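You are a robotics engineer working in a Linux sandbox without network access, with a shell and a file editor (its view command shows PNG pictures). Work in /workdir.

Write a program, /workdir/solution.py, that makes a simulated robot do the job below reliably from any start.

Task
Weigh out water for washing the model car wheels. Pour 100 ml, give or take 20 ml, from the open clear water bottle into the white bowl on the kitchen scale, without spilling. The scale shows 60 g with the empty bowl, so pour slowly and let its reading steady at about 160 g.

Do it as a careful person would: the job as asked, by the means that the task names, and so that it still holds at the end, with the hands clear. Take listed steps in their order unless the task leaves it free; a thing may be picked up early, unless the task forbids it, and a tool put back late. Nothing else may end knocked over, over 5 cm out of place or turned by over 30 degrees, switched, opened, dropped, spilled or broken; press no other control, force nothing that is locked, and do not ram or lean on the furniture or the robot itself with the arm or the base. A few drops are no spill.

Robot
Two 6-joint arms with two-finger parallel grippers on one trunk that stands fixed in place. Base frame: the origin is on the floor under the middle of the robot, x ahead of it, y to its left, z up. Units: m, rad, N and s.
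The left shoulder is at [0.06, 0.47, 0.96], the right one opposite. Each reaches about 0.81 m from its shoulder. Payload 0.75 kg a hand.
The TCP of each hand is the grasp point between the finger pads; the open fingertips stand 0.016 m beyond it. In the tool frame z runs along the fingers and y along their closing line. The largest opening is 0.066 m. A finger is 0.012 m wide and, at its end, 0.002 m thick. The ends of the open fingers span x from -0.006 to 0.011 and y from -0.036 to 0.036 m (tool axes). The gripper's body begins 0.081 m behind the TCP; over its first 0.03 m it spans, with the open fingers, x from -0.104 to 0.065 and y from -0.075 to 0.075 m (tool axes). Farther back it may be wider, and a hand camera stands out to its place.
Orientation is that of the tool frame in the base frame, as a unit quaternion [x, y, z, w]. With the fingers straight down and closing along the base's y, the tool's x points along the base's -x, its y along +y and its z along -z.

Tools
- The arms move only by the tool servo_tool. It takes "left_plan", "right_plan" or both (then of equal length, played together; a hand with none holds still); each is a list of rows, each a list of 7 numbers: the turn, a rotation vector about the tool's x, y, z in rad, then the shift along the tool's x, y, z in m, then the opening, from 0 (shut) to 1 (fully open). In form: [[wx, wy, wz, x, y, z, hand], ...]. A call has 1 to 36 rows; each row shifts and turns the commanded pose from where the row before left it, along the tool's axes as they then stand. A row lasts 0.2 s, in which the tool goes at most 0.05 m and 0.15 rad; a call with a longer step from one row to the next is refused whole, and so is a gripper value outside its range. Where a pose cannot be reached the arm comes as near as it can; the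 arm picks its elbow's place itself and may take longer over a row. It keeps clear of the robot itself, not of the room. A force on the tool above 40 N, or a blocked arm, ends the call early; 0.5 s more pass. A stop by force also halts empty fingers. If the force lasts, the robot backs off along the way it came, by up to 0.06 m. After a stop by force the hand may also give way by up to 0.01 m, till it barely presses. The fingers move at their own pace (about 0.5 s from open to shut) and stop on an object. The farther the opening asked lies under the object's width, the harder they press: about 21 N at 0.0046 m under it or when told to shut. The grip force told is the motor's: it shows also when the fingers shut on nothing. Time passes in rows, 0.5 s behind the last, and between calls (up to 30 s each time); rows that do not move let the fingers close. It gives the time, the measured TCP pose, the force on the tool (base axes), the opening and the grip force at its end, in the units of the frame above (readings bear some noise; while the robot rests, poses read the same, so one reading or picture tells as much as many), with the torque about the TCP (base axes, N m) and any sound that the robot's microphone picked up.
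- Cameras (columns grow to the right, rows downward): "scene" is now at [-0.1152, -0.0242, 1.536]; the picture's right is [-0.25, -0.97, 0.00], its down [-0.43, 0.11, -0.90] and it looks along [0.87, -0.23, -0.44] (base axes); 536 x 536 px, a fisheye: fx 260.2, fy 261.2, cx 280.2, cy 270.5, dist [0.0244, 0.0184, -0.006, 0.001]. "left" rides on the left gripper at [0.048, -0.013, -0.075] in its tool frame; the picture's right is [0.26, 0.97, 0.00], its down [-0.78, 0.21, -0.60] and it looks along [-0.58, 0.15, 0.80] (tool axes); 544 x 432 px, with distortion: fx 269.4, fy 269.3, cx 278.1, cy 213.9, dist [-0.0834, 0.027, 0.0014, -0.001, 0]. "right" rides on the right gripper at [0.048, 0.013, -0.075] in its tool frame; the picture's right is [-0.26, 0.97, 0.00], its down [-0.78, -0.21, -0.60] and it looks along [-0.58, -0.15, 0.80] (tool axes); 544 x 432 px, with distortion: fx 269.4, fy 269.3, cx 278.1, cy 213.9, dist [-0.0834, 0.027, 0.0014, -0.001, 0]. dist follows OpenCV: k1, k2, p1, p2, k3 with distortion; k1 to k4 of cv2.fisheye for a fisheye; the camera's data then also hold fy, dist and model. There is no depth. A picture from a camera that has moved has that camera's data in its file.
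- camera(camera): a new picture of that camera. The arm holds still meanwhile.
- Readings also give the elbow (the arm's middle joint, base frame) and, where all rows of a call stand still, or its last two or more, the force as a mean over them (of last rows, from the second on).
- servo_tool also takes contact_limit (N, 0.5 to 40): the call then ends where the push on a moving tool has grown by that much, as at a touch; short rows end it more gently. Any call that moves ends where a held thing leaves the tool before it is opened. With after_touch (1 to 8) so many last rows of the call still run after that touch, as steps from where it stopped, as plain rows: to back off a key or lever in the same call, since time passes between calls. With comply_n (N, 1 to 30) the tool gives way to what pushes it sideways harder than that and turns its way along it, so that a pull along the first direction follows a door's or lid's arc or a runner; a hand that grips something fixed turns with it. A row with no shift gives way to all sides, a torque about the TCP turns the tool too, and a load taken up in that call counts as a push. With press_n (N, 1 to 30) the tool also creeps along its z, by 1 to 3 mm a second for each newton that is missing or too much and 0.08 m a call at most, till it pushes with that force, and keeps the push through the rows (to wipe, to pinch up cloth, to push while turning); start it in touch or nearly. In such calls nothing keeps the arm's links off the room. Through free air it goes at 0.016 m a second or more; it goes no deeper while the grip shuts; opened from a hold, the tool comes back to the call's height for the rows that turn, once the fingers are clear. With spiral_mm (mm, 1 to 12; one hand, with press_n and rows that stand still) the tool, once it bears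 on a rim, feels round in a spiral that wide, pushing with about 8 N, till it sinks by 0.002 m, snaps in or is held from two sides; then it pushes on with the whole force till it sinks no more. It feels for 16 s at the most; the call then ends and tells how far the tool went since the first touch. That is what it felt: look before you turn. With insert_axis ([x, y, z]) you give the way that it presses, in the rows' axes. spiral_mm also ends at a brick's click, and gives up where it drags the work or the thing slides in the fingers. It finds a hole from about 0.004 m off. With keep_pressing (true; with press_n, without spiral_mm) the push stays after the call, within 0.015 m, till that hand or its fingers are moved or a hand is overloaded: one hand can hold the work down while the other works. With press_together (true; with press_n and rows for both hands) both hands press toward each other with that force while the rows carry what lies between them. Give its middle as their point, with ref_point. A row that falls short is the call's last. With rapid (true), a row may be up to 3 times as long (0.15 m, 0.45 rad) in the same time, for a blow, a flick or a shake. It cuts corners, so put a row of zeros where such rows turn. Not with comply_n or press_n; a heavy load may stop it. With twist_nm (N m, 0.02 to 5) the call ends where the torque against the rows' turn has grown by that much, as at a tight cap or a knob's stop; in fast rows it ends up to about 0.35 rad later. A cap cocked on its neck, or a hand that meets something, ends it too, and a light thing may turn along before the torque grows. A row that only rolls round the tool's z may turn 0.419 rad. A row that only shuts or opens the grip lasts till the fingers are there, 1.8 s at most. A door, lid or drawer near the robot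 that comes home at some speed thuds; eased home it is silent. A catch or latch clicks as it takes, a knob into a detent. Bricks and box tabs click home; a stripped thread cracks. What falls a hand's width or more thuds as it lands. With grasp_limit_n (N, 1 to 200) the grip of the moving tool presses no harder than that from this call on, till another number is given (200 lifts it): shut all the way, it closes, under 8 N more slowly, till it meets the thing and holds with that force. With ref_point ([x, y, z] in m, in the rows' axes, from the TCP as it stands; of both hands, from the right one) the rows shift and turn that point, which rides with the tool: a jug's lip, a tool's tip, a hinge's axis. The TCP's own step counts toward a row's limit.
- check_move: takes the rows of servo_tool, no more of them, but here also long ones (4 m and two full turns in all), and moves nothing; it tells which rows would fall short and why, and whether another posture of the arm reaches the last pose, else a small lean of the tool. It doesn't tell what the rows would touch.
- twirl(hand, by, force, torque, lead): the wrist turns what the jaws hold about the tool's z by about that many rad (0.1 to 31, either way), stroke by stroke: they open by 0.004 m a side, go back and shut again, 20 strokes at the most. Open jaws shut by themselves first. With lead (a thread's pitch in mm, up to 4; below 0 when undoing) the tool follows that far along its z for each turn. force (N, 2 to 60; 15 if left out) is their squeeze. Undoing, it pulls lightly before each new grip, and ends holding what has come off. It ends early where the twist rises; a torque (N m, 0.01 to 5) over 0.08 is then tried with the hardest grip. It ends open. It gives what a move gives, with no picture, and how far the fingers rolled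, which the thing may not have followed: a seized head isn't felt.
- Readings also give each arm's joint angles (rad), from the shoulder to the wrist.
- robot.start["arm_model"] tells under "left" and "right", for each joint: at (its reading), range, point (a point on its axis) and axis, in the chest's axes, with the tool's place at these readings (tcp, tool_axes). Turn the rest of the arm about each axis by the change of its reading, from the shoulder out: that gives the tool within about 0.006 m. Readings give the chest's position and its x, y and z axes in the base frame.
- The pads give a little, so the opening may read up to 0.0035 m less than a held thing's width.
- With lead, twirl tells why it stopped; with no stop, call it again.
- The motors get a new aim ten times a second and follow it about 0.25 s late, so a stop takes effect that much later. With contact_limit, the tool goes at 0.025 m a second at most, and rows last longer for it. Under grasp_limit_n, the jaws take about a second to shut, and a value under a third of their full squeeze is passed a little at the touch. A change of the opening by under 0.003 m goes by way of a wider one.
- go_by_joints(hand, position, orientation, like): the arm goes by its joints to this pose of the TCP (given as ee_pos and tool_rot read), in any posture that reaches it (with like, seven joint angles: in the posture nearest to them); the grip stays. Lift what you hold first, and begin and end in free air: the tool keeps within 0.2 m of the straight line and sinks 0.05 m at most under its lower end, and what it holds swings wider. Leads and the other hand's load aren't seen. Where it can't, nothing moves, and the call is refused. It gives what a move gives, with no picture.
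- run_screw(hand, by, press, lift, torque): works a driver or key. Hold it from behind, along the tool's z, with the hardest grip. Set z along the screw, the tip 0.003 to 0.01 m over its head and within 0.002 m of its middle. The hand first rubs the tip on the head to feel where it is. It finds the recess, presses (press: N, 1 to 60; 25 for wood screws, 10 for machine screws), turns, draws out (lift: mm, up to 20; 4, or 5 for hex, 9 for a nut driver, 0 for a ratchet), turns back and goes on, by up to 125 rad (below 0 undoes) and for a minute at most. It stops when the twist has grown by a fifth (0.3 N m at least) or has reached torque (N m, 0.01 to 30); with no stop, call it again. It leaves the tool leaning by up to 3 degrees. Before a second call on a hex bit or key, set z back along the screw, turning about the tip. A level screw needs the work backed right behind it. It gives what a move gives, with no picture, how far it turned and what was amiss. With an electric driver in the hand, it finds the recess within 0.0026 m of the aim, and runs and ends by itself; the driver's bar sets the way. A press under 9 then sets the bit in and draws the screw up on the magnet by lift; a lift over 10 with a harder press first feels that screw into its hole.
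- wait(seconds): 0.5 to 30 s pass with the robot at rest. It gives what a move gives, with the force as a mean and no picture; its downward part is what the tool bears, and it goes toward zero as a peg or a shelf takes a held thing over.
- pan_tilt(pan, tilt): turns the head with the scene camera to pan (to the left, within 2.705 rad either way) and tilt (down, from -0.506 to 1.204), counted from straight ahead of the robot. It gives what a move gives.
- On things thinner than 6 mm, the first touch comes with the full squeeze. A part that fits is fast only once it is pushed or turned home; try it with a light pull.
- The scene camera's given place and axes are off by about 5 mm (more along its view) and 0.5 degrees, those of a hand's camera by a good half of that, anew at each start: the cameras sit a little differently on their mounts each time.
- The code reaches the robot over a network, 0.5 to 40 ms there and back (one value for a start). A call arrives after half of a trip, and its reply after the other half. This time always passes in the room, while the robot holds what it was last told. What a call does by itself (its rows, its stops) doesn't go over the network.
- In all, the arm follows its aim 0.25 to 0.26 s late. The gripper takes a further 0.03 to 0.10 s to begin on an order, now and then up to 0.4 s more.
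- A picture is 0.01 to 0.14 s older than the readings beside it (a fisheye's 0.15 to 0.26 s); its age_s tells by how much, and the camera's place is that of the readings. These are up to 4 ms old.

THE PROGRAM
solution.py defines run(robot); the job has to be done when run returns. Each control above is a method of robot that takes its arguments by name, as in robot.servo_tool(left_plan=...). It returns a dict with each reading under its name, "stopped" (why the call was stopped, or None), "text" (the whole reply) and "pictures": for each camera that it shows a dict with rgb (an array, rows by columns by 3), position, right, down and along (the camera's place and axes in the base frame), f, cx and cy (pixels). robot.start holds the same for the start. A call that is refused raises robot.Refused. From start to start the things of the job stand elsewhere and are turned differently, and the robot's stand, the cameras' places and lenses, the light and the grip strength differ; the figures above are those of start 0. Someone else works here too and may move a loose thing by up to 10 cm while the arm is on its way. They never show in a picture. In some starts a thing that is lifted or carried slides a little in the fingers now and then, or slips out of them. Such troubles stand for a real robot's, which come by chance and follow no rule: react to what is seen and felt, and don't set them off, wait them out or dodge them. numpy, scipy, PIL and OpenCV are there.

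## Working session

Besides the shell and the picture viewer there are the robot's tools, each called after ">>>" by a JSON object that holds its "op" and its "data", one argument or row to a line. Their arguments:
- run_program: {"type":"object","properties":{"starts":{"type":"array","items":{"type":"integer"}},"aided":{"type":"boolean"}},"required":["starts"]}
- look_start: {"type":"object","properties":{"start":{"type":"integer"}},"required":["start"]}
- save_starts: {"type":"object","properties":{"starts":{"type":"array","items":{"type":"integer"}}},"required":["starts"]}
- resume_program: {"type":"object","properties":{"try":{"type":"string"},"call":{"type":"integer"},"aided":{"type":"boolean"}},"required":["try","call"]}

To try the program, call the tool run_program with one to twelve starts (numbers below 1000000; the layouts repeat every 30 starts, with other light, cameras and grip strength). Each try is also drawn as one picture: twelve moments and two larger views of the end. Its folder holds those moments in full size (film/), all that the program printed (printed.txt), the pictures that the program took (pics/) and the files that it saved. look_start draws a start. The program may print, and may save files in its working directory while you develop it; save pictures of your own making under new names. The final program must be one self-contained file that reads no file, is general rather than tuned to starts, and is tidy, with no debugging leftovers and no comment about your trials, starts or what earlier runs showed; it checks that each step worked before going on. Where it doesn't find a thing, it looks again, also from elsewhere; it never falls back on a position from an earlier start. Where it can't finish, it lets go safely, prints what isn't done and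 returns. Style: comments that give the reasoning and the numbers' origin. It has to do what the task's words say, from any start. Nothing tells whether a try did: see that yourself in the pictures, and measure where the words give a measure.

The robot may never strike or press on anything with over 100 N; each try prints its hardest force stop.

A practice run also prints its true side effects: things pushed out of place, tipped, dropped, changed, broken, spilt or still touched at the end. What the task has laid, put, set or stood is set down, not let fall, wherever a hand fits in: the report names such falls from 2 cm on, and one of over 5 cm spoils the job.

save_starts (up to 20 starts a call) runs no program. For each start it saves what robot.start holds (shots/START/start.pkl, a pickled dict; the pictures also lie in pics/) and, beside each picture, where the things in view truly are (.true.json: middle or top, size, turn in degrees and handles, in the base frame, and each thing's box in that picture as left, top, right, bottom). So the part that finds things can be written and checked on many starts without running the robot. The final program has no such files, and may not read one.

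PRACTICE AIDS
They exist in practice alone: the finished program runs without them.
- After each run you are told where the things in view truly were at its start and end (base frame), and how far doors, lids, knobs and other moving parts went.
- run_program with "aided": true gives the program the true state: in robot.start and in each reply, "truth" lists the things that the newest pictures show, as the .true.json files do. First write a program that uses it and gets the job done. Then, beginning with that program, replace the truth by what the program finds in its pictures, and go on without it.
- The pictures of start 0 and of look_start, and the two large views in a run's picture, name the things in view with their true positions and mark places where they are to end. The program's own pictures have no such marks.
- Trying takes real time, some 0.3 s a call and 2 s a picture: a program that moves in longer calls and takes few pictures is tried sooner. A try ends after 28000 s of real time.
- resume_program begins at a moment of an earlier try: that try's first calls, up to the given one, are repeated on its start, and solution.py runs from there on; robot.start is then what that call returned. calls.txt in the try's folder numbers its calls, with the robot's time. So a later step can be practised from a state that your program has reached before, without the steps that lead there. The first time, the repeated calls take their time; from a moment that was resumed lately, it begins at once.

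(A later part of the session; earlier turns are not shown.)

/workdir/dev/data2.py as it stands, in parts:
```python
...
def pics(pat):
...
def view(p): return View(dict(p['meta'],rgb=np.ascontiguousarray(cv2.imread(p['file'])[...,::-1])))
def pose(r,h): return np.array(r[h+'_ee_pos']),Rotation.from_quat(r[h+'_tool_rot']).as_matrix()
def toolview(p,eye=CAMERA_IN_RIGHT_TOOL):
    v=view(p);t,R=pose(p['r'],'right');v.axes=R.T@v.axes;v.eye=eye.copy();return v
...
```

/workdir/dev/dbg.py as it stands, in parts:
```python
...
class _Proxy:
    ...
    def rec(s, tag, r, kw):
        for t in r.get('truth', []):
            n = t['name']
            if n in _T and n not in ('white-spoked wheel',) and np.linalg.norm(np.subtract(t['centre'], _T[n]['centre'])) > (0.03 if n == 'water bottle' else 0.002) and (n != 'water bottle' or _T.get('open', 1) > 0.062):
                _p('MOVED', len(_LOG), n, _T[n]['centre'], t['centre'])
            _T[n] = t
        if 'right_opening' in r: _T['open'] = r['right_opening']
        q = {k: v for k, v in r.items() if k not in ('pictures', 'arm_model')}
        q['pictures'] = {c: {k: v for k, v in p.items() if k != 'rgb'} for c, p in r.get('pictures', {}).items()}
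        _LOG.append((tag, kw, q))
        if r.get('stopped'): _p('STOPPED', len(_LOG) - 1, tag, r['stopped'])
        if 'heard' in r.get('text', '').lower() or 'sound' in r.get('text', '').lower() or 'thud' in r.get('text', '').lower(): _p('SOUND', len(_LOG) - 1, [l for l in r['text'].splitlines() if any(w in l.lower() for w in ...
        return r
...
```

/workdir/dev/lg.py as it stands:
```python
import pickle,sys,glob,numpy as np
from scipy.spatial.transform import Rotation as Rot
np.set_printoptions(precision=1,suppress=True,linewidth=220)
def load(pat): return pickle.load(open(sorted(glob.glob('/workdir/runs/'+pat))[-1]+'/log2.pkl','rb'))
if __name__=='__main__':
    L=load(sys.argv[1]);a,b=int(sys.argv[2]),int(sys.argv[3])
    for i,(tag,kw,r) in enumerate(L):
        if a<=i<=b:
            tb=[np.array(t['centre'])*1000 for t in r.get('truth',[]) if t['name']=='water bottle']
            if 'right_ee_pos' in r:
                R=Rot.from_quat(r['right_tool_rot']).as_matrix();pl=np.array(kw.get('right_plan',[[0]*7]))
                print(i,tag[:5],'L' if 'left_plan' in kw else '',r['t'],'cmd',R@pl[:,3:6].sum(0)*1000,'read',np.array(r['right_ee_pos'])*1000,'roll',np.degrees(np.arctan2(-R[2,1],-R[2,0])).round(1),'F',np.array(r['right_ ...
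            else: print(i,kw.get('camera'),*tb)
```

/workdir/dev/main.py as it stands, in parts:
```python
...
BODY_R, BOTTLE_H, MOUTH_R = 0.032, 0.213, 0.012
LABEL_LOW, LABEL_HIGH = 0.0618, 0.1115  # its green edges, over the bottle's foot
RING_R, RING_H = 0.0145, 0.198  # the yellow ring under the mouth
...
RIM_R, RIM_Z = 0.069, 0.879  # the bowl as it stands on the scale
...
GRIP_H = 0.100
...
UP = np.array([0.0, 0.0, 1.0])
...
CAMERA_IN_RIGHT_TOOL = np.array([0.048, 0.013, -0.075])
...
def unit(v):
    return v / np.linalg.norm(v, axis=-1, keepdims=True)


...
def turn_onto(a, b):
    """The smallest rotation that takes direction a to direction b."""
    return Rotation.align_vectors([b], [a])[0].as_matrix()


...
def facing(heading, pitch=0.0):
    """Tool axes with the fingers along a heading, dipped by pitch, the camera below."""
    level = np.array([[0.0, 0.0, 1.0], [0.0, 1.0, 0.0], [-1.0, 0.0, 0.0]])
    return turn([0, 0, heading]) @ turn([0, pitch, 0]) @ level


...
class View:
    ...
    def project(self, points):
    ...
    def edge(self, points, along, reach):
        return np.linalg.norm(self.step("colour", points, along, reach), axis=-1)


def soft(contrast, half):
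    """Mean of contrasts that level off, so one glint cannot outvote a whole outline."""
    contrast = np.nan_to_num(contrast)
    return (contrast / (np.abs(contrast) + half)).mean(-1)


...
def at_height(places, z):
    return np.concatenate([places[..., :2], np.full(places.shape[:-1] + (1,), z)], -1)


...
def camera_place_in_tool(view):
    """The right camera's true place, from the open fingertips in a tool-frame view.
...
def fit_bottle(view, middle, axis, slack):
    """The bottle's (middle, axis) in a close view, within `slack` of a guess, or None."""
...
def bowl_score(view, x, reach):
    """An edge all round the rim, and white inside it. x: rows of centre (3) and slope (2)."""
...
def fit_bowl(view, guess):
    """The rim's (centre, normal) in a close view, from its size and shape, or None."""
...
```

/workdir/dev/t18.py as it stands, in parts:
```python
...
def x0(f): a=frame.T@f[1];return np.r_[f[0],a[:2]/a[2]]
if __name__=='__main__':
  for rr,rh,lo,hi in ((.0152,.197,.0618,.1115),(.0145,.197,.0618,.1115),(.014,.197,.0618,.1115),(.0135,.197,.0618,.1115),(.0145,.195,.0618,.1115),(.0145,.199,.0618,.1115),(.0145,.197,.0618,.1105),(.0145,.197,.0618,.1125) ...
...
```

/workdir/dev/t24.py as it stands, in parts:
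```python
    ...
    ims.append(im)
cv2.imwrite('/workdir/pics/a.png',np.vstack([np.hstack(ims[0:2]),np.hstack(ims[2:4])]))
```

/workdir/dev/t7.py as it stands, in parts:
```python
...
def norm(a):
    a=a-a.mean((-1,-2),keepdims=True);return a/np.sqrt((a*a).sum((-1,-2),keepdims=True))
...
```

```bash
cd /workdir; for s in 251 252 241 254; do echo == $s; cat runs/012_start$s/debug.txt | cut -c1-200; done
```

```text
== 251
  5 t=  6.6 get_ready [-0.   3.1 -3.9]
  7 t=  6.6 find_things ('scene', 0.0) [689. -68. 900.] true [666. -69. 906.] 113.0 bowl [607.8  54.4 879. ]
 10 t= 12.2 sight_bottle [-26.   26.  154.8] [  2.9 -15.9] [666. -69. 906.] 113.0
 13 t= 15.6 sight_bottle [ -3.2  -1.3 110.9] [0.3 0.1] [666. -69. 906.] 113.0
 16 t= 17.8 sight_bottle [ 0.7 -3.8 59.6] [0.3 0.6] [666. -69. 906.] 113.0
 18 t= 20.1 sight_bottle [ 0.1 -0.5 33.5] [0.1 0.6] [666. -69. 906.] 113.0
 20 t= 21.8 sight_bottle [ 0.6  0.2 23.3] [0.  0.7] [666. -69. 906.] 113.0
 22 t= 23.4 sight_bottle [-0.2 -0.4 11.6] [0.2 0.6] [666. -69. 906.] 113.0
 24 t= 25.1 sight_bottle [-1.3 -0.5 -0.7] [0.5 0.3] [666. -69. 906.] 113.0
 26 t= 27.0 take_bottle True heading 33.0 err [ 2.8  2.1 -1.5] offset [-31.    8.    1.1] held [-2.  -0.7  0. ] true [666. -69. 907.] 114.0
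 30 t= 31.0 see_rim [-24.8   2.3  -2.7] [ 3.9 -1.7  0. ]
 33 t= 33.2 see_rim [-27.3   3.   -1.4] [ 2.4 -1.   0. ]
 37 t= 35.5 weigh 60
    41 hold  [-2.  -0.6  0. ] -> [20.6 -0.3  1.3] [ 0.1 -1.7] open 0.0589 tilt -0.0 true [667. -70. 907.]
 41 t= 39.0 carry Slipped()
 45 t= 44.9 let_go [666. -69. 906.] 110.0
 50 t= 52.0 find_things ('scene', 0.0) [688.4 -69.1 900. ] true [666. -69. 906.] 110.0 bowl [608.6  53.1 879. ]
 53 t= 56.3 sight_bottle [-24.5  27.8 155. ] [  2.7 -15.1] [666. -69. 906.] 110.0
 56 t= 59.7 sight_bottle [ -3.6  -1.5 111. ] [ 0.3 -0.6] [666. -69. 906.] 110.0
 59 t= 62.0 sight_bottle [ 1.5 -3.7 61.3] [0.6 0.5] [666. -69. 906.] 110.0
 61 t= 64.4 sight_bottle [ 0.5  0.  32.9] [0.2 0.4] [666. -69. 906.] 110.0
 63 t= 66.0 sight_bottle [ 0.7 -0.5 23.3] [0.4 0.5] [666. -69. 906.] 110.0
 65 t= 67.7 sight_bottle [-0.8 -0.1 12.1] [0.5 0.3] [666. -69. 906.] 110.0
 67 t= 69.5 sight_bottle [ 0.1 -0.4  0.3] [0.5 0.4] [666. -69. 906.] 110.0
 69 t= 71.5 take_bottle True heading 33.0 err [ 2.8  2.  -1.5] offset [-30.2   9.1   0.8] held [-0.5 -0.4  0.8] true [666. -69. 907.] 110.0
 73 t= 75.6 see_rim [-24.1   1.5  -3.2] [ 4.1 -1.1  0. ]
 76 t= 77.8 see_rim [-24.8   4.7  -1.6] [ 3.9 -2.   0. ]
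 80 t= 80.0 weigh 60
 86 t= 84.6 carry [-0.3 -0.3  0.8] [ 0.8 -2.2] open 0.059 mid [687.9 -69.3 932.7] true [666. -69. 939.] F [ 10.4   6.9 -12.6]
 90 t= 87.7 carry [-0.3 -0.3  0.7] [ 0.8 -2.2] open 0.059 mid [662.6 -71.6 936. ] true [640. -72. 941.] F [ 19.   14.2 -13.1]
 93 t= 92.9 mouth_miss 68.0 [-9.9 10.1] true miss [ 3.4  4.7 -0.7]
 94 t= 92.9 mouth_miss 68.0 [-11.5  11. ] true miss [3.4 4.7 0.3]
180 t=129.6 pour_a_while -0.2:60 -0.3:60 -0.5:60 -0.5:60 67.5:60 70.5:60 73.3:60 76.4:60 77.0:60 77.4:60 78.8:60 79.5:60 80.0:60 80.8:60 81.3:60 81.9:60 82.8:60 83.3:60 84.0:60 84.7:60 85.7:61 86.1:71
183 t=131.4 weigh 158
187 t=133.7 carry [-0.2 -0.3  0.7] [ 0.9 -2.2] open 0.0589 mid [663.4 -70.2 935.7] true [639. -66. 938.] F [-13.5 -10.    4. ]
193 t=141.6 carry [-0.2 -0.4  0.8] [ 0.9 -2.1] open 0.0589 mid [688.9 -69.2 938.4] true [667. -68. 945.] F [-18.4 -11.1   3.7]
199 t=145.5 carry [-0.3 -0.3  0.8] [ 0.8 -2.1] open 0.0589 mid [688.6 -69.6 900.4] true [667. -69. 907.] F [-15.1 -11.9   7.6]
203 t=151.3 let_go [666. -69. 906.] 110.0
209 t=159.2 find_things ('scene', 0.0) [687.1 -68.3 900. ] true [666. -69. 906.] 110.0 bowl [608.6  53.1 879. ]
== 252
  5 t=  6.7 get_ready [ 2.5 -2.3 -2.9]
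  7 t=  6.7 find_things ('scene', 0.0) [ 626.  -133.9  900. ] true [ 614. -130.  906.] 118.0 bowl [563.   11.9 879. ]
 10 t= 11.8 sight_bottle [-34.4 -24.  160.6] [  1.5 -15.8] [ 614. -130.  906.] 118.0
 13 t= 15.1 sight_bottle [ -5.5  -7.1 109.8] [ 0.4 -1.1] [ 614. -130.  906.] 118.0
 16 t= 17.3 sight_bottle [ 1.8  3.8 61.1] [-0.1  0.3] [ 614. -130.  906.] 118.0
 18 t= 19.6 sight_bottle [ 0.7  4.4 33.8] [-0.4  0.1] [ 614. -130.  906.] 118.0
 20 t= 20.9 sight_bottle [ 0.4  0.2 33. ] [-0.4  0.2] [ 614. -130.  906.] 118.0
 22 t= 22.7 sight_bottle [ 0.9 -0.1 24.2] [-0.4  0.3] [ 614. -130.  906.] 118.0
 24 t= 24.4 sight_bottle [ 0.1  0.6 11.8] [-0.6  0.4] [ 614. -130.  906.] 118.0
 26 t= 26.1 sight_bottle [-0.2 -0.8  0.1] [-0.8  0.2] [ 614. -130.  906.] 118.0
 28 t= 28.0 take_bottle True heading 31.0 err [0.5 1.8 4.2] offset [ -3.6 -21.    6.6] held [-0.9 -0.9  1. ] true [ 614. -130.  906.] 118.0
 32 t= 32.4 see_rim [-26.5  -6.7  10.7] [0.1 2.1 0. ]
 35 t= 34.6 see_rim [-21.   -7.9   8.6] [2.  2.1 0. ]
 39 t= 36.9 weigh 60
    43 hold  [-0.8 -0.9  0.8] -> [23.6 -0.   2.6] [-0.9 -3.1] open 0.0588 tilt 0.0 true [ 614. -128.  907.]
 43 t= 40.3 carry Slipped()
 47 t= 46.3 let_go [ 616. -126.  906.] 120.0
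 52 t= 52.7 find_things ('scene', 0.0) [ 630.  -130.7  900. ] true [ 616. -126.  906.] 120.0 bowl [563.1  12.4 879. ]
 55 t= 56.3 sight_bottle [-35.8 -22.2 158.9] [  1.5 -16.1] [ 616. -126.  906.] 120.0
 58 t= 59.8 sight_bottle [ -2.3  -6.4 110.7] [ 0.7 -0.6] [ 616. -126.  906.] 120.0
 61 t= 62.2 sight_bottle [ 1.4  3.6 62. ] [-0.4  0.3] [ 616. -126.  906.] 120.0
 63 t= 64.6 sight_bottle [-0.   4.1 32.8] [-0.6  0.2] [ 616. -126.  906.] 120.0
 65 t= 66.0 sight_bottle [ 0.3  0.9 32.1] [-0.5  0.3] [ 616. -126.  906.] 120.0
 67 t= 67.6 sight_bottle [ 0.3 -0.3 25.1] [-0.6  0.3] [ 616. -126.  906.] 120.0
 69 t= 69.4 sight_bottle [-0.1 -0.5 11.7] [-0.7  0.4] [ 616. -126.  906.] 120.0
 71 t= 71.2 sight_bottle [-0.7 -0.5  0.2] [-0.9  0.5] [ 616. -126.  906.] 120.0
 73 t= 73.2 take_bottle True heading 31.0 err [0.5 1.7 4.2] offset [ -5.6 -19.6   6. ] held [-1.4 -0.4  1.1] true [ 616. -126.  907.] 120.0
 77 t= 77.6 see_rim [-24.6  -7.2   8.9] [0.6 2.5 0. ]
 80 t= 79.8 see_rim [-21.7  -8.    8.7] [2.  1.9 0. ]
 84 t= 82.1 weigh 60
    88 hold  [-1.4 -0.4  1. ] -> [23.8  0.   1.7] [-0.5 -2.2] open 0.0587 tilt 1.0 true [ 616. -125.  907.]
 88 t= 85.5 carry Slipped()
 92 t= 91.7 let_go [ 617. -125.  906.] 122.0
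 97 t= 98.3 find_things ('scene', 0.0) [ 632.2 -130.2  900. ] true [ 617. -125.  906.] 122.0 bowl [563.1  12.6 879. ]
100 t=102.0 sight_bottle [-37.1 -21.3 159.2] [  1.  -16.4] [ 617. -125.  906.] 122.0
103 t=105.4 sight_bottle [ -1.5  -6.1 109.4] [ 0.9 -0.5] [ 617. -125.  906.] 122.0
106 t=107.7 sight_bottle [ 0.9  2.6 60.2] [0.  0.7] [ 617. -125.  906.] 122.0
108 t=110.0 sight_bottle [-0.7  4.2 34.9] [-0.3  0.7] [ 617. -125.  906.] 122.0
110 t=111.3 sight_bottle [-1.3  0.7 33.8] [-0.3  0.8] [ 617. -125.  906.] 122.0
112 t=112.9 sight_bottle [-0.2  0.2 22.6] [-0.4  0.9] [ 617. -125.  906.] 122.0
114 t=114.7 sight_bottle [-1.  -0.6 12.6] [-0.7  0.9] [ 617. -125.  906.] 122.0
116 t=116.4 sight_bottle [-1.8  0.2 -0.4] [-0.8  1. ] [ 617. -125.  906.] 122.0
118 t=118.4 take_bottle True heading 31.0 err [0.5 1.7 4.3] offset [ -5.9 -19.3   6.2] held [-2.8 -0.3  0.5] true [ 617. -125.  907.] 122.0
122 t=122.8 see_rim [-21.   -6.3   8.5] [2.3 1.6 0. ]
125 t=125.0 see_rim [-25.6  -7.   10.7] [0.4 2.6 0. ]
129 t=127.1 weigh 60
135 t=131.2 carry [-2.7 -0.3  0.3] [-0.5 -1.1] open 0.0582 mid [ 632.2 -130.   932.4] true [ 618. -125.  938.] F [ 10.    6.  -12.6]
141 t=135.3 carry [-2.5 -0.3  0.2] [-0.6 -1. ] open 0.0585 mid [ 605.3 -116.6  933.7] true [ 593. -110.  944.] F [ -2.1  -2.7 -10.5]
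144 t=140.4 mouth_miss 67.0 [1.6 8.4] true miss [1.7 6.7 5. ]
145 t=140.4 mouth_miss 67.0 [1.3 8.6] true miss [1.7 6.7 5. ]
227 t=175.6 pour_a_while 0.5:60 0.4:60 0.5:60 0.5:60 0.3:60 0.3:60 66.9:60 70.0:60 72.8:60 76.3:60 76.8:60 77.4:60 78.4:60 79.2:60 79.9:60 80.3:60 81.0:60 81.6:60 82.4:60 82.9:60 83.6:60 84.9:60 85.0:
230 t=177.4 weigh 155
234 t=179.9 carry [-2.8 -0.3  0.4] [-0.5 -1.3] open 0.0585 mid [ 608.1 -112.5  933. ] true [ 594. -102.  940.] F [-8.2 -8.5  4.2]
242 t=189.8 carry [-1.9 -0.2 -2.3] [ 0.1 -2.6] open 0.0572 mid [ 625.4 -137.3  934.7] true [ 612. -132.  942.] F [ 13.1   8.9 -11.9]
246 t=193.1 carry [-2.  -0.3 -2.3] [ 0.1 -2.6] open 0.0572 mid [ 628.9 -137.5  899.4] true [ 615. -132.  907.] F [-13.7  -7.6   5.5]
250 t=199.1 let_go [ 615. -132.  906.] 118.0
255 t=205.9 find_things ('scene', 0.0) [ 629.5 -136.7  900. ] true [ 615. -132.  906.] 118.0 bowl [567.   11.7 879. ]
== 241
  5 t=  6.7 get_ready [ 0.5  0.5 -7.4]
  7 t=  6.7 find_things ('scene', 0.0) [647.  -89.9 900. ] true [646. -97. 906.] 133.0 bowl [587.6  55.7 879. ]
 10 t= 12.2 sight_bottle [-50.    9.1 156.3] [ -1.5 -18.8] [646. -97. 906.] 133.0
 13 t= 15.7 sight_bottle [ -6.7   2.2 109.5] [ 0.  -1.6] [646. -97. 906.] 133.0
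 16 t= 17.8 sight_bottle [ 2.5 -0.4 59.7] [0.1 1.8] [646. -97. 906.] 133.0
 18 t= 20.1 sight_bottle [ 1.  -2.1 31.7] [0.4 1.6] [646. -97. 906.] 133.0
 20 t= 21.5 sight_bottle [ 1.  -2.3 30.7] [0.2 1.6] [646. -97. 906.] 133.0
 22 t= 22.9 sight_bottle [-3.8  0.2 33.9] [-0.  1.] [646. -97. 906.] 133.0
 24 t= 24.6 sight_bottle [ 4.8  0.2 26.3] [0.3 1.5] [646. -97. 906.] 133.0
 26 t= 26.4 sight_bottle [ 0.5  0.1 12.1] [0.  1.8] [646. -97. 906.] 133.0
 28 t= 28.1 sight_bottle [-0.6  0.   0.4] [0.2 1.7] [646. -97. 906.] 133.0
 30 t= 30.4 take_bottle True heading 33.0 err [-3.3  2.4 -1.1] offset [-18.8  -2.1  15. ] held [-2.5  0.5  0.7] true [645. -96. 907.] 133.0
 34 t= 34.4 see_rim [ 8.8 -3.6 -6.7] [-0.3  0.1  0. ]
 36 t= 35.7 see_rim [11.3 -5.  -8.5] [0.4 0.6 0. ]
 40 t= 37.8 weigh 60
    44 hold  [-2.4  0.5  0.6] -> [20.1  0.   1.1] [ 0.6 -0.5] open 0.0587 tilt -0.0 true [645. -97. 907.]
 44 t= 41.2 carry Slipped()
 48 t= 46.9 let_go [645. -97. 906.] 134.0
 54 t= 54.3 find_things ('scene', 0.0) [644.5 -89.2 900. ] true [645. -97. 906.] 134.0 bowl [579.8  51.2 879. ]
 57 t= 58.3 sight_bottle [-51.6   6.9 156. ] [ -1.6 -18.9] [645. -97. 906.] 134.0
 60 t= 61.8 sight_bottle [ -5.3   0.9 108.1] [-0.4 -1.1] [645. -97. 906.] 134.0
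 63 t= 64.1 sight_bottle [ 2.5 -1.4 61.2] [-0.1  1.4] [645. -97. 906.] 134.0
 65 t= 66.4 sight_bottle [ 1.1 -3.  31.6] [0.1 1.6] [645. -97. 906.] 134.0
 67 t= 67.7 sight_bottle [ 0.8 -0.9 30.8] [-0.   1.6] [645. -97. 906.] 134.0
 69 t= 69.2 sight_bottle [ 0.5  0.6 26.3] [0.3 1.2] [645. -97. 906.] 134.0
 71 t= 70.9 sight_bottle [ 0.3  0.7 12.1] [0.1 1.5] [645. -97. 906.] 134.0
 73 t= 72.7 sight_bottle [-0.4  0.6 -0.2] [0.2 1.3] [645. -97. 906.] 134.0
 75 t= 74.7 take_bottle True heading 33.0 err [-3.3  2.4 -1.2] offset [-17.2  -3.3  14.7] held [-1.1  0.5  0.2] true [645. -97. 907.] 134.0
 79 t= 78.8 see_rim [ 7.9 -3.  -8.5] [-0.3  0.   0. ]
 81 t= 79.9 see_rim [10.9 -4.3 -8.6] [0.2 0.6 0. ]
 85 t= 82.1 weigh 60
 91 t= 86.6 carry [-1.   0.4  0.2] [ 0.4 -0.3] open 0.0587 mid [644.6 -89.6 934.2] true [644. -97. 940.] F [ 16.7  10.8 -12.3]
 95 t= 89.9 carry [-0.9  0.5  0.2] [ 0.4 -0.2] open 0.0587 mid [632.8 -73.7 936.4] true [631. -78. 942.] F [  0.2  -0.8 -10.9]
 98 t= 94.9 mouth_miss 67.0 [-17.2  -0.9] true miss [-5.4 -0.6  1.2]
 99 t= 94.9 mouth_miss 67.0 [-17.3  -0.7] true miss [-5.4 -0.6  1.2]
189 t=132.6 pour_a_while -0.4:60 -0.4:60 -0.2:60 -0.2:60 67.2:60 70.1:60 73.2:60 76.3:60 77.1:60 77.7:60 78.0:60 78.8:60 79.6:60 80.4:60 81.0:60 81.9:60 82.6:60 83.1:60 83.9:60 84.6:60 85.5:60 85.9:60
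192 t=134.3 weigh 157
196 t=136.6 carry [-1.   0.5  0.2] [ 0.4 -0.4] open 0.0587 mid [633.4 -72.5 930.4] true [630. -72. 934.] F [-13.4 -10.1   5.2]
    198 hold  [-1.   0.5  0.2] -> [ 4.4  0.1 -0.6] [ 0.  -1.4] open 0.0585 tilt 1.0 true [632. -79. 933.]
204 t=145.5 carry [ 4.4  0.1 -0.6] [ 0.1 -1.5] open 0.0585 mid [634.1 -74.8 932.4] true [632. -79. 939.] F [ 14.5  11.4 -11.9]
208 t=148.1 carry [ 4.4  0.2 -0.7] [-0.  -1.5] open 0.0585 mid [644.9 -88.8 934.8] true [645. -97. 941.] F [ 15.6  10.  -12.4]
212 t=151.3 carry [ 4.4  0.3 -0.7] [-0.  -1.4] open 0.0585 mid [644.7 -89.3 899.8] true [645. -97. 907.] F [-13.2  -7.5   6. ]
216 t=156.9 let_go [645. -98. 906.] 136.0
221 t=163.8 find_things ('scene', 0.0) [642.6 -89.6 900. ] true [645. -98. 906.] 136.0 bowl [579.7  51.2 879. ]
== 254
  5 t=  6.7 get_ready [0.8 2.1 4.7]
  7 t=  6.7 find_things ('scene', 0.0) [ 627.4 -123.2  900. ] true [ 602. -119.  906.] -45.0 bowl [577.2  12.6 879. ]
 10 t= 11.9 sight_bottle [-24.3  41.  156.2] [  3.4 -15.7] [ 602. -119.  906.] -45.0
 13 t= 15.2 sight_bottle [ -3.9  -1.  111.3] [-0.1 -0.2] [ 602. -119.  906.] -45.0
 16 t= 17.6 sight_bottle [ 2.3 -5.4 62.4] [0.3 0.1] [ 602. -119.  906.] -45.0
 18 t= 18.9 sight_bottle [ 0.7  0.3 57.9] [-0.3  0.4] [ 602. -119.  906.] -45.0
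 20 t= 21.0 sight_bottle [-0.6 -0.1 34.6] [-0.1  0. ] [ 602. -119.  906.] -45.0
 22 t= 22.9 sight_bottle [ 0.  -0.6 22.7] [0.  0.2] [ 602. -119.  906.] -45.0
 24 t= 24.7 sight_bottle [-0.2  0.1 12.2] [0.2 0. ] [ 602. -119.  906.] -45.0
 26 t= 26.4 sight_bottle [-0.   0.   0.1] [0.3 0.2] [ 602. -119.  906.] -45.0
 28 t= 28.4 take_bottle True heading 31.0 err [ 2.8  1.9 -2.9] offset [-36.2  21.3  -0. ] held [-0.6  0.1  0.4] true [ 602. -118.  907.] -45.0
 32 t= 33.0 see_rim [-20.6 -12.7   1.6] [0.8 3.7 0. ]
 35 t= 35.4 see_rim [-19.9 -15.2   3.9] [1.  4.1 0. ]
 39 t= 37.7 weigh 60
 47 t= 43.6 carry [-0.4  0.1  0.3] [ 0.7 -1.4] open 0.0586 mid [ 628.9 -125.   934. ] true [ 604. -121.  941.] F [  6.7   3.5 -12.3]
 55 t= 50.2 carry [-0.3  0.1  0.3] [ 0.5 -1.4] open 0.0586 mid [ 627.2 -108.   936. ] true [ 601. -103.  941.] F [1.4 2.9 2.6]
 58 t= 55.6 mouth_miss 67.0 [-6.3  7.1] true miss [-1.5  8.3 -1. ]
 59 t= 55.6 mouth_miss 67.0 [-8.2  8. ] true miss [-1.5  8.3 -1. ]
147 t= 96.5 pour_a_while -0.0:60 -0.0:60 67.4:60 70.4:60 73.7:60 76.6:60 77.2:60 77.8:60 78.6:60 79.3:60 80.0:60 80.7:60 81.6:60 82.3:60 83.2:60 83.8:60 84.3:60 85.3:60 85.7:61 86.6:66 86.9:76 86.9:83
150 t= 98.4 weigh 160
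156 t=102.0 carry [-0.3  0.2  0.2] [ 0.5 -1.6] open 0.0584 mid [ 627.1 -109.5  934.9] true [ 599. -100.  937.] F [ 12.3   9.7 -11.3]
162 t=109.8 carry [-0.4  0.1  0.3] [ 0.6 -1.4] open 0.0585 mid [ 627.5 -123.5  934.6] true [ 602. -118.  942.] F [ 13.7  10.3 -13.7]
166 t=113.2 carry [-0.4  0.1  0.3] [ 0.6 -1.4] open 0.0585 mid [ 627.8 -123.8  900.2] true [ 603. -119.  907.] F [-11.9  -9.    6.8]
170 t=118.9 let_go [ 599. -119.  906.] -38.0
175 t=126.0 find_things ('scene', 0.0) [ 623.7 -123.2  900. ] true [ 599. -119.  906.] -38.0 bowl [577.   12.6 879. ]
```

View /workdir/runs/012_start269/film.png

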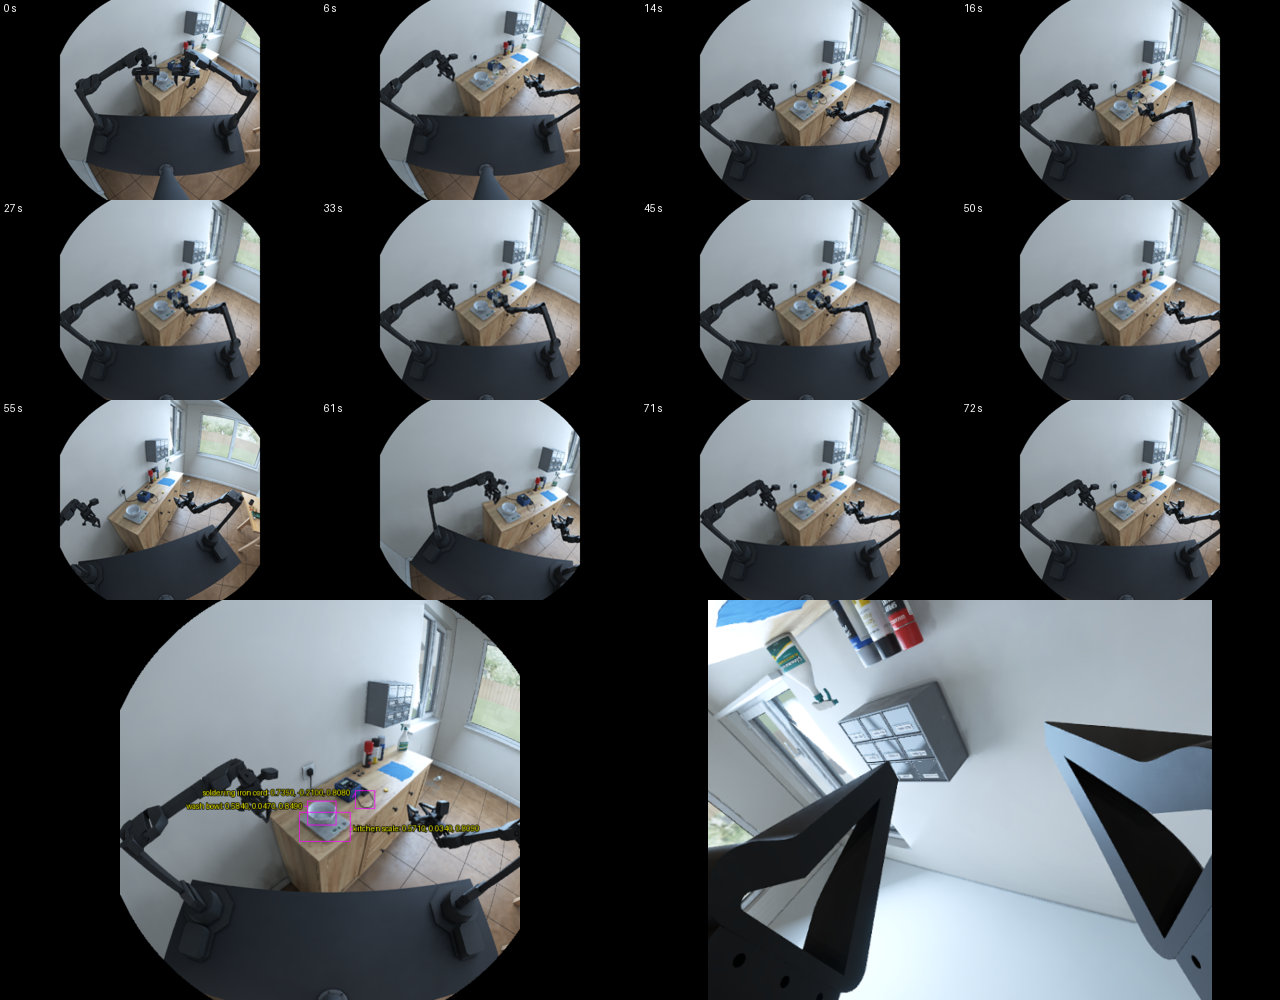

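```bash
cd /workdir/dev; cat > t30.py <<'E'
from data2 import *
import sys
def outline():
    points, along = [], []
    for side in (1, -1):
        a, b = np.array([-0.0019, 0.034 * side, 0.016]), np.array([0.0089, 0.034 * side, 0.016])
        for start, run in ((a, b - a), (a, np.array([-0.0076, 0.0019 * side, -0.025])),
                           (b, np.array([0.0014, 0.017 * side, -0.02]))):
            points += [start + t * run for t in np.linspace(0.1, 0.9, 8)]
            along += [unit(run)] * 8
    return np.array(points),np.array(along)
if __name__=='__main__':
    P=[p for p in pics(sys.argv[1]) if p['cam']=='right'];pts,al=outline();ims=[]
    eye0=camera_place_in_tool(toolview(P[1]))
    for k in range(0,8):
        v=toolview(P[k]);e=camera_place_in_tool(v)
        print(k,P[k]['i'],P[k]['r']['right_opening'],None if e is None else ((e-CAMERA_IN_RIGHT_TOOL)*1000,soft(toolview(P[k],e).edge(pts[None],al,1.2),0.6)*100))
        if k in(1,6):
            v=toolview(P[k],eye0);im=cv2.resize(v.picture['rgb'][...,::-1],None,fx=2,fy=2)
            for q in v.project(pts): cv2.circle(im,tuple(int(2*c+1) for c in q),1,(0,0,255),-1)
            if k==6:
                f=fit_bottle(v,np.array([0,0,0.025]),np.array([-1.,0,0]),0.015);F=turn_onto(UP,f[1]);an=np.linspace(0,6.28,60);rad=np.c_[np.cos(an),np.sin(an),0*an]@F.T
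                for h,r in((LABEL_LOW,BODY_R),(LABEL_HIGH,BODY_R),(RING_H,RING_R)):
                    for q in v.project(f[0]+(h-GRIP_H)*f[1]+r*rad): cv2.circle(im,tuple(int(2*c+1) for c in q),1,(0,255,255),-1)
            ims.append(im[100:620])
    cv2.imwrite('/workdir/pics/a.png',np.vstack(ims))
E
python3 t30.py '012*269'
```

```text
0 0 0.0659 (array([ 1.7, -0.6, -6.3]), array([68.], dtype=float32))
1 5 0.0659 (array([-0.4, -3.7,  1.6]), array([50.2], dtype=float32))
2 10 0.0659 (array([ 1.8, -0.7, -6.4]), array([60.8], dtype=float32))
3 13 0.0659 (array([ 1.8, -0.7, -6.5]), array([63.], dtype=float32))
4 16 0.0659 (array([ 1.8, -0.7, -6.5]), array([66.3], dtype=float32))
5 18 0.0659 (array([ 1.8, -0.6, -6.3]), array([68.8], dtype=float32))
6 20 0.0659 (array([ 1.8, -0.5, -6.3]), array([63.8], dtype=float32))
7 22 0.0659 (array([ 1.5, -1. , -4.8]), array([64.3], dtype=float32))
```

View /workdir/pics/a.png

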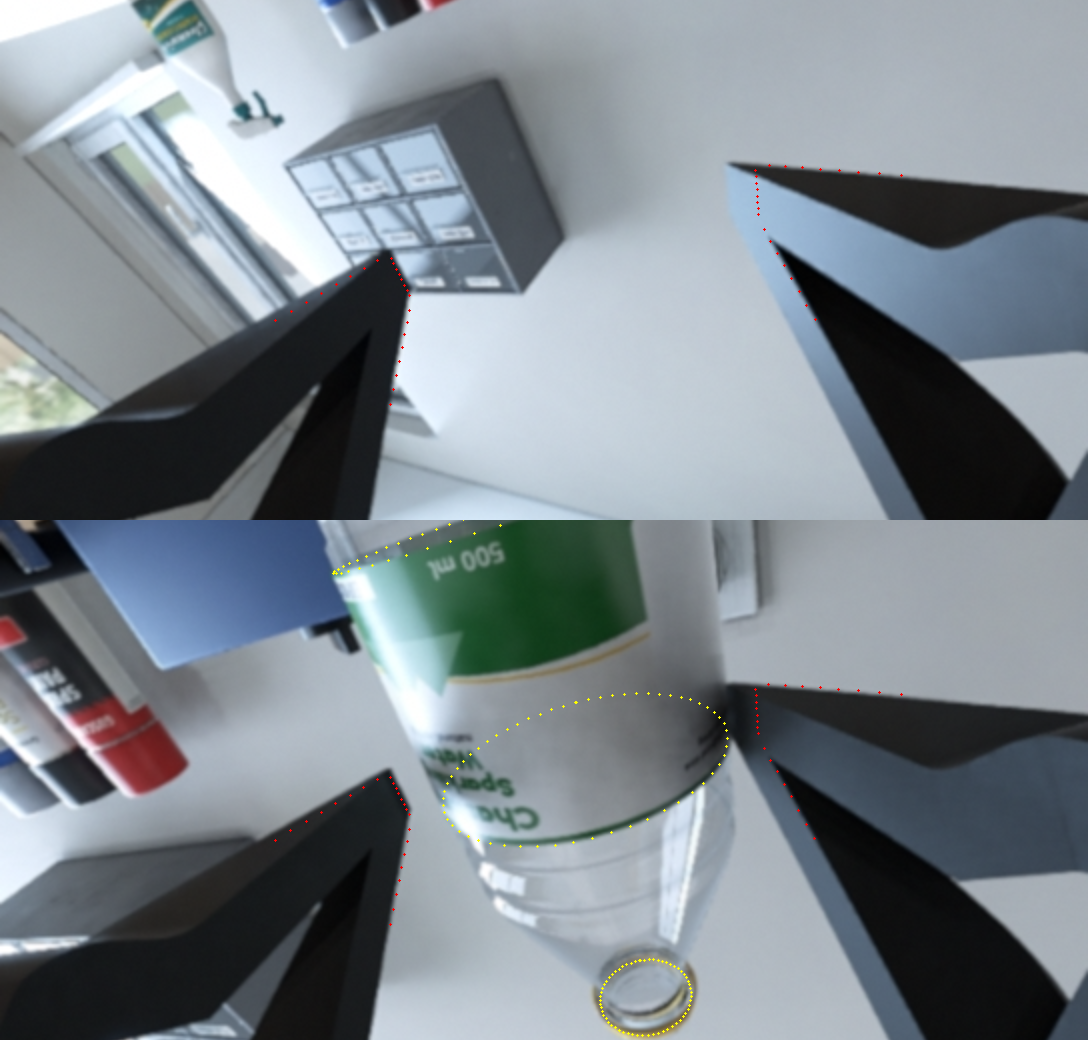

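```bash
cd /workdir/dev; cat > t31.py <<'E'
from data2 import *
import sys
P=[p for p in pics(sys.argv[1]) if p['cam']=='left'];ims=[]
idx=[int(a) for a in sys.argv[2:]]
an=np.linspace(0,6.28,40)
for p in P:
    if p['i'] not in idx: continue
    W=at_height(np.array(p['T']['wash bowl']['centre']),RIM_Z);v=view(p);f=fit_bowl(v,W);im=v.picture['rgb'][...,::-1].copy()
    if f:
        x=np.r_[f[0],f[1][:2]/f[1][2]];print(p['i'],(f[0]-W)*1000,np.degrees(f[1][:2]),bowl_score(v,x[None],1.5)*100,np.linalg.norm(f[0]-v.eye))
        for q in v.project(f[0]+RIM_R*np.c_[np.cos(an),np.sin(an),0*an]@turn_onto(UP,f[1]).T): cv2.circle(im,tuple(int(k) for k in q),1,(0,0,255),-1)
    ims.append(im[::-1,::-1])
cv2.imwrite('/workdir/pics/a.png',np.vstack([np.hstack(ims[0:2]),np.hstack(ims[2:4])]))
E
python3 t31.py '012*249' 32 35 52 84
```

```text
32 [ 22.7 -15.2 -29.7] [-5.   2.9] [57.7] 0.33678450347744987
35 [ 46.1 -26.4 -29.5] [-2.8  0.5] [54.8] 0.31915848168886873
52 [ 39.  -23.2 -27. ] [-3.6  2.1] [56.1] 0.30998409032860236Traceback (most recent call last):
  File "/workdir/dev/t31.py", line 13, in <module>
    cv2.imwrite('/workdir/pics/a.png',np.vstack([np.hstack(ims[0:2]),np.hstack(ims[2:4])]))
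                                      ~~~~~~~~~^^^^^^^^^^^^^^^^^^^^^^^^^^^^^^^^^^^^^^^^^^^
    return _nx.concatenate(arrs, 0, dtype=dtype, casting=casting)
           ~~~~~~~~~~~~~~~^^^^^^^^^^^^^^^^^^^^^^^^^^^^^^^^^^^^^^^
ValueError: all the input array dimensions except for the concatenation axis must match exactly, but along dimension 1, the array at index 0 has size 1088 and the array at index 1 has size 544
```

View /workdir/pics/a.png

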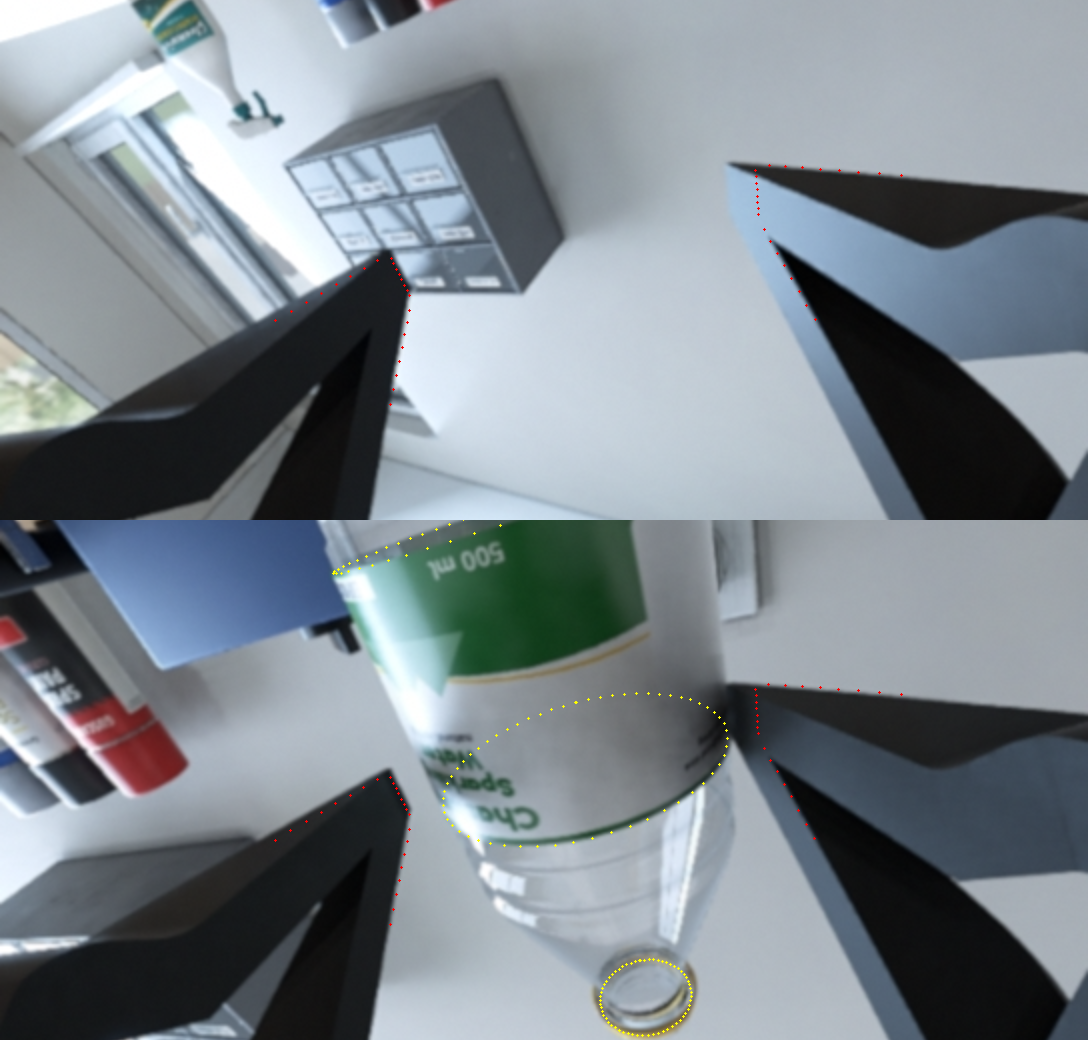

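```bash
cd /workdir/dev; python3 t31.py '012*249' 32 35 52 82
```

```text
32 [ 22.7 -15.2 -29.7] [-5.   2.9] [57.7] 0.33678450347744987
35 [ 46.1 -26.4 -29.5] [-2.8  0.5] [54.8] 0.31915848168886873
52 [ 39.  -23.2 -27. ] [-3.6  2.1] [56.1] 0.30998409032860236
82 [ 37.7 -22.7 -24.4] [-2.7  0. ] [55.8] 0.30682675122030384
```

View /workdir/pics/a.png

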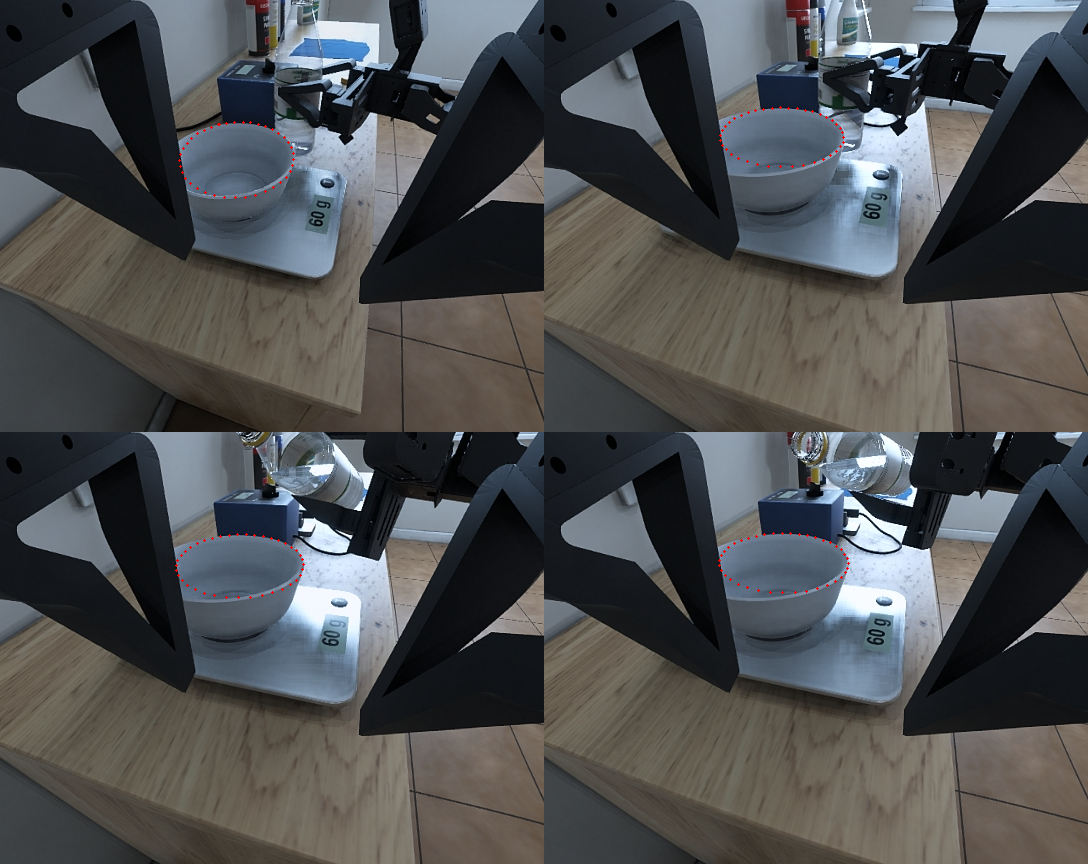

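```bash
cd /workdir/dev; cat > t32.py <<'E'
from data2 import *
import itertools
P=[p for p in pics('012*254') if p['cam']=='left'];p=P[2];v=view(p);t,R=pose(p['r'],'left');ca=R.T@v.axes;ce=R.T@(v.eye-t)
an=np.linspace(0,6.28,80);rim=RIM_R*np.c_[np.cos(an),np.sin(an),0*an]
u=np.array([1,-1,0])/2**.5;w=np.array([1,1,0])/2**.5
disp=np.array([[-.076,-.074,-.061]])+np.array([a*.031*u+b*.012*w for a in(-1,1) for b in(-1,1)])
def ev(place,h,pitch):
    A=facing(np.radians(h),np.radians(pitch));v.eye=place+A@ce;v.axes=A@ca
    def edge(side): return v.project(place+(np.array([-0.0019,0.034*side,0.016])+np.linspace(0,2.2,60)[:,None]*np.array([-0.0076,0.0019*side,-0.025]))@A.T)
    d=lambda a,b:np.linalg.norm(a[:,None]-b[None],axis=2).min()
    side=facing(np.radians(18))[:,1];ring=-0.135*side+[0,0,0.056]+0.098*(np.sin(1.19)*side+np.cos(1.19)*UP)
    dp=v.project(disp)
    return np.array([min(d(v.project(rim),edge(s)) for s in(1,-1)),min(d(dp,edge(s)) for s in(1,-1)),432-v.project(ring)[1],np.linalg.norm(dp[0]-dp[2]),np.linalg.norm(dp[0]-dp[1]),np.degrees(np.arcsin(unit(v.eye)[2]))])
print('rim gap, display gap, ring margin, display px, elevation')
for pl,h,pi in [([-.192,.057,.091],-35,90),([-.185,.057,.091],-40,84),([-.185,.057,.091],-36,84),([-.185,.057,.091],-34,84),([-.185,.057,.11],-36,86),([-.175,.057,.12],-36,90),([-.165,.057,.13],-37,92),([-.15,.057,.14],-40,96),([-.15,.04,.14],-34,96),([-.15,.08,.13],-46,94),([-.13,.11,.12],-54,92),([-.19,.02,.12],-25,90)]: print(pl,h,pi,ev(np.array(pl),h,pi))
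E
python3 t32.py
cat > t33.py <<'E'
from data2 import *
import sys
for s in sys.argv[1:]:
    P=[p for p in pics(s) if p['cam']=='right' and p['r']['right_opening']>0.065][:6];E=[]
    for p in P:
        e=camera_place_in_tool(toolview(p));E.append(np.full(3,np.nan) if e is None else (e-CAMERA_IN_RIGHT_TOOL)*1000)
    E=np.array(E);m=np.nanmedian(E,0);print(s,m,'y dev',E[:,1]-m[1],'z dev',E[:,2]-m[2])
E
export OMP_NUM_THREADS=1; (python3 t33.py '010*start0' '010*201' '010*202' '010*203' '011*231' '011*232' & python3 t33.py '012*251' '012*249' '012*254' '012*252' '012*241' '012*269'; wait)
```

```text
rim gap, display gap, ring margin, display px, elevation
[-0.192, 0.057, 0.091] -35 90 [23.6 37.8 12.3 40.2 22.8 33.5]
[-0.185, 0.057, 0.091] -40 84 [ 2.6 39.1 43.  38.6 22.8 32.7]
[-0.185, 0.057, 0.091] -36 84 [15.9 29.5 43.8 39.2 23.1 32.6]
[-0.185, 0.057, 0.091] -34 84 [22.5 24.7 44.4 39.5 23.3 32.6]
[-0.185, 0.057, 0.11] -36 86 [18.1 30.  57.1 39.3 22.  36.1]
[-0.175, 0.057, 0.12] -36 90 [22.8 25.8 54.6 41.1 21.9 39.8]
[-0.165, 0.057, 0.13] -37 92 [23.1 22.2 61.6 42.1 21.6 42.9]
[-0.15, 0.057, 0.14] -40 96 [21.5 20.6 63.  43.5 21.3 47.3]
[-0.15, 0.04, 0.14] -34 96 [20.7 18.6 68.4 45.6 21.9 48. ]
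[-0.15, 0.08, 0.13] -46 94 [24.1 21.2 52.7 41.2 21.1 44.1]
[-0.13, 0.11, 0.12] -54 92 [33.2 12.5 47.7 40.  20.7 42.1]
[-0.19, 0.02, 0.12] -25 90 [21.3 33.4 54.8 44.  21.9 39. ]
010*start0 [-0.4  2.8 -2.8] y dev [-0.1  0.1 -0.2 -0.1  0.1  0.1] z dev [ 0.1  0.  -0.  -0.1 -0.1  0. ]
010*201 [ 5.6  3.2 -4.7] y dev [-0.  -0.   0.1  0.  -0.1  0. ] z dev [-0.1 -0.   0.1  0.1 -0.   0. ]
010*202 [  2.8  -1.4 -10.4] y dev [-0.3  0.  -0.   0.1 -0.1  0. ] z dev [ 0.  -0.2  0.1  0.1 -0.3 -0. ]
010*203 [-0.6  0.1 -3.4] y dev [ 0.3 -0.   0.  -0.  -0.2  0. ] z dev [ 0.4 -0.3 -0.   0.  -0.   0.2]
011*231 [ 0.7  0.7 -0.1] y dev [ 0.1  0.  -0.3 -0.1  0.  -0. ] z dev [ 0.  -0.  -0.1  0.  -0.   0.1]
011*232 [ 2.2  0.8 -2.4] y dev [-0.1  0.2 -0.1 -0.1  0.1  0.3] z dev [-0.1  0.1  0.  -0.1 -0.   0. ]
012*251 [-0.2  3.1 -3.7] y dev [-0.  -3.1  0.1  0.  -0.2  0. ] z dev [ 0.   6.6  0.  -0.2 -0.2 -0. ]
012*249 [ 2.2  0.5 -3.6] y dev [-0.1  0.1  0.1  0.1 -0.1 -0.1] z dev [ 0.  -0.1 -0.   0.  -0.1  0. ]
012*254 [0.9 2.  4.5] y dev [ 0.1 -0.  -0.1 -0.   0.   0. ] z dev [ 0.1  0.2 -0.1 -0.   0.  -0. ]
012*252 [ 2.6 -2.1 -2.6] y dev [-0.2  0.2  0.   0.1 -0.  -0. ] z dev [-0.  -0.1  0.1  0.  -0.   0. ]
012*241 [ 0.4  0.1 -7.6] y dev [ 0.5 -3.1  0.2  0.  -0.1 -0. ] z dev [ 0.1  7.9  0.  -0.2 -0.2 -0. ]
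012*269 [ 1.8 -0.7 -6.4] y dev [ 0.1 -3.  -0.   0.  -0.   0.1] z dev [ 0.   8.  -0.  -0.1 -0.1  0.1]
```

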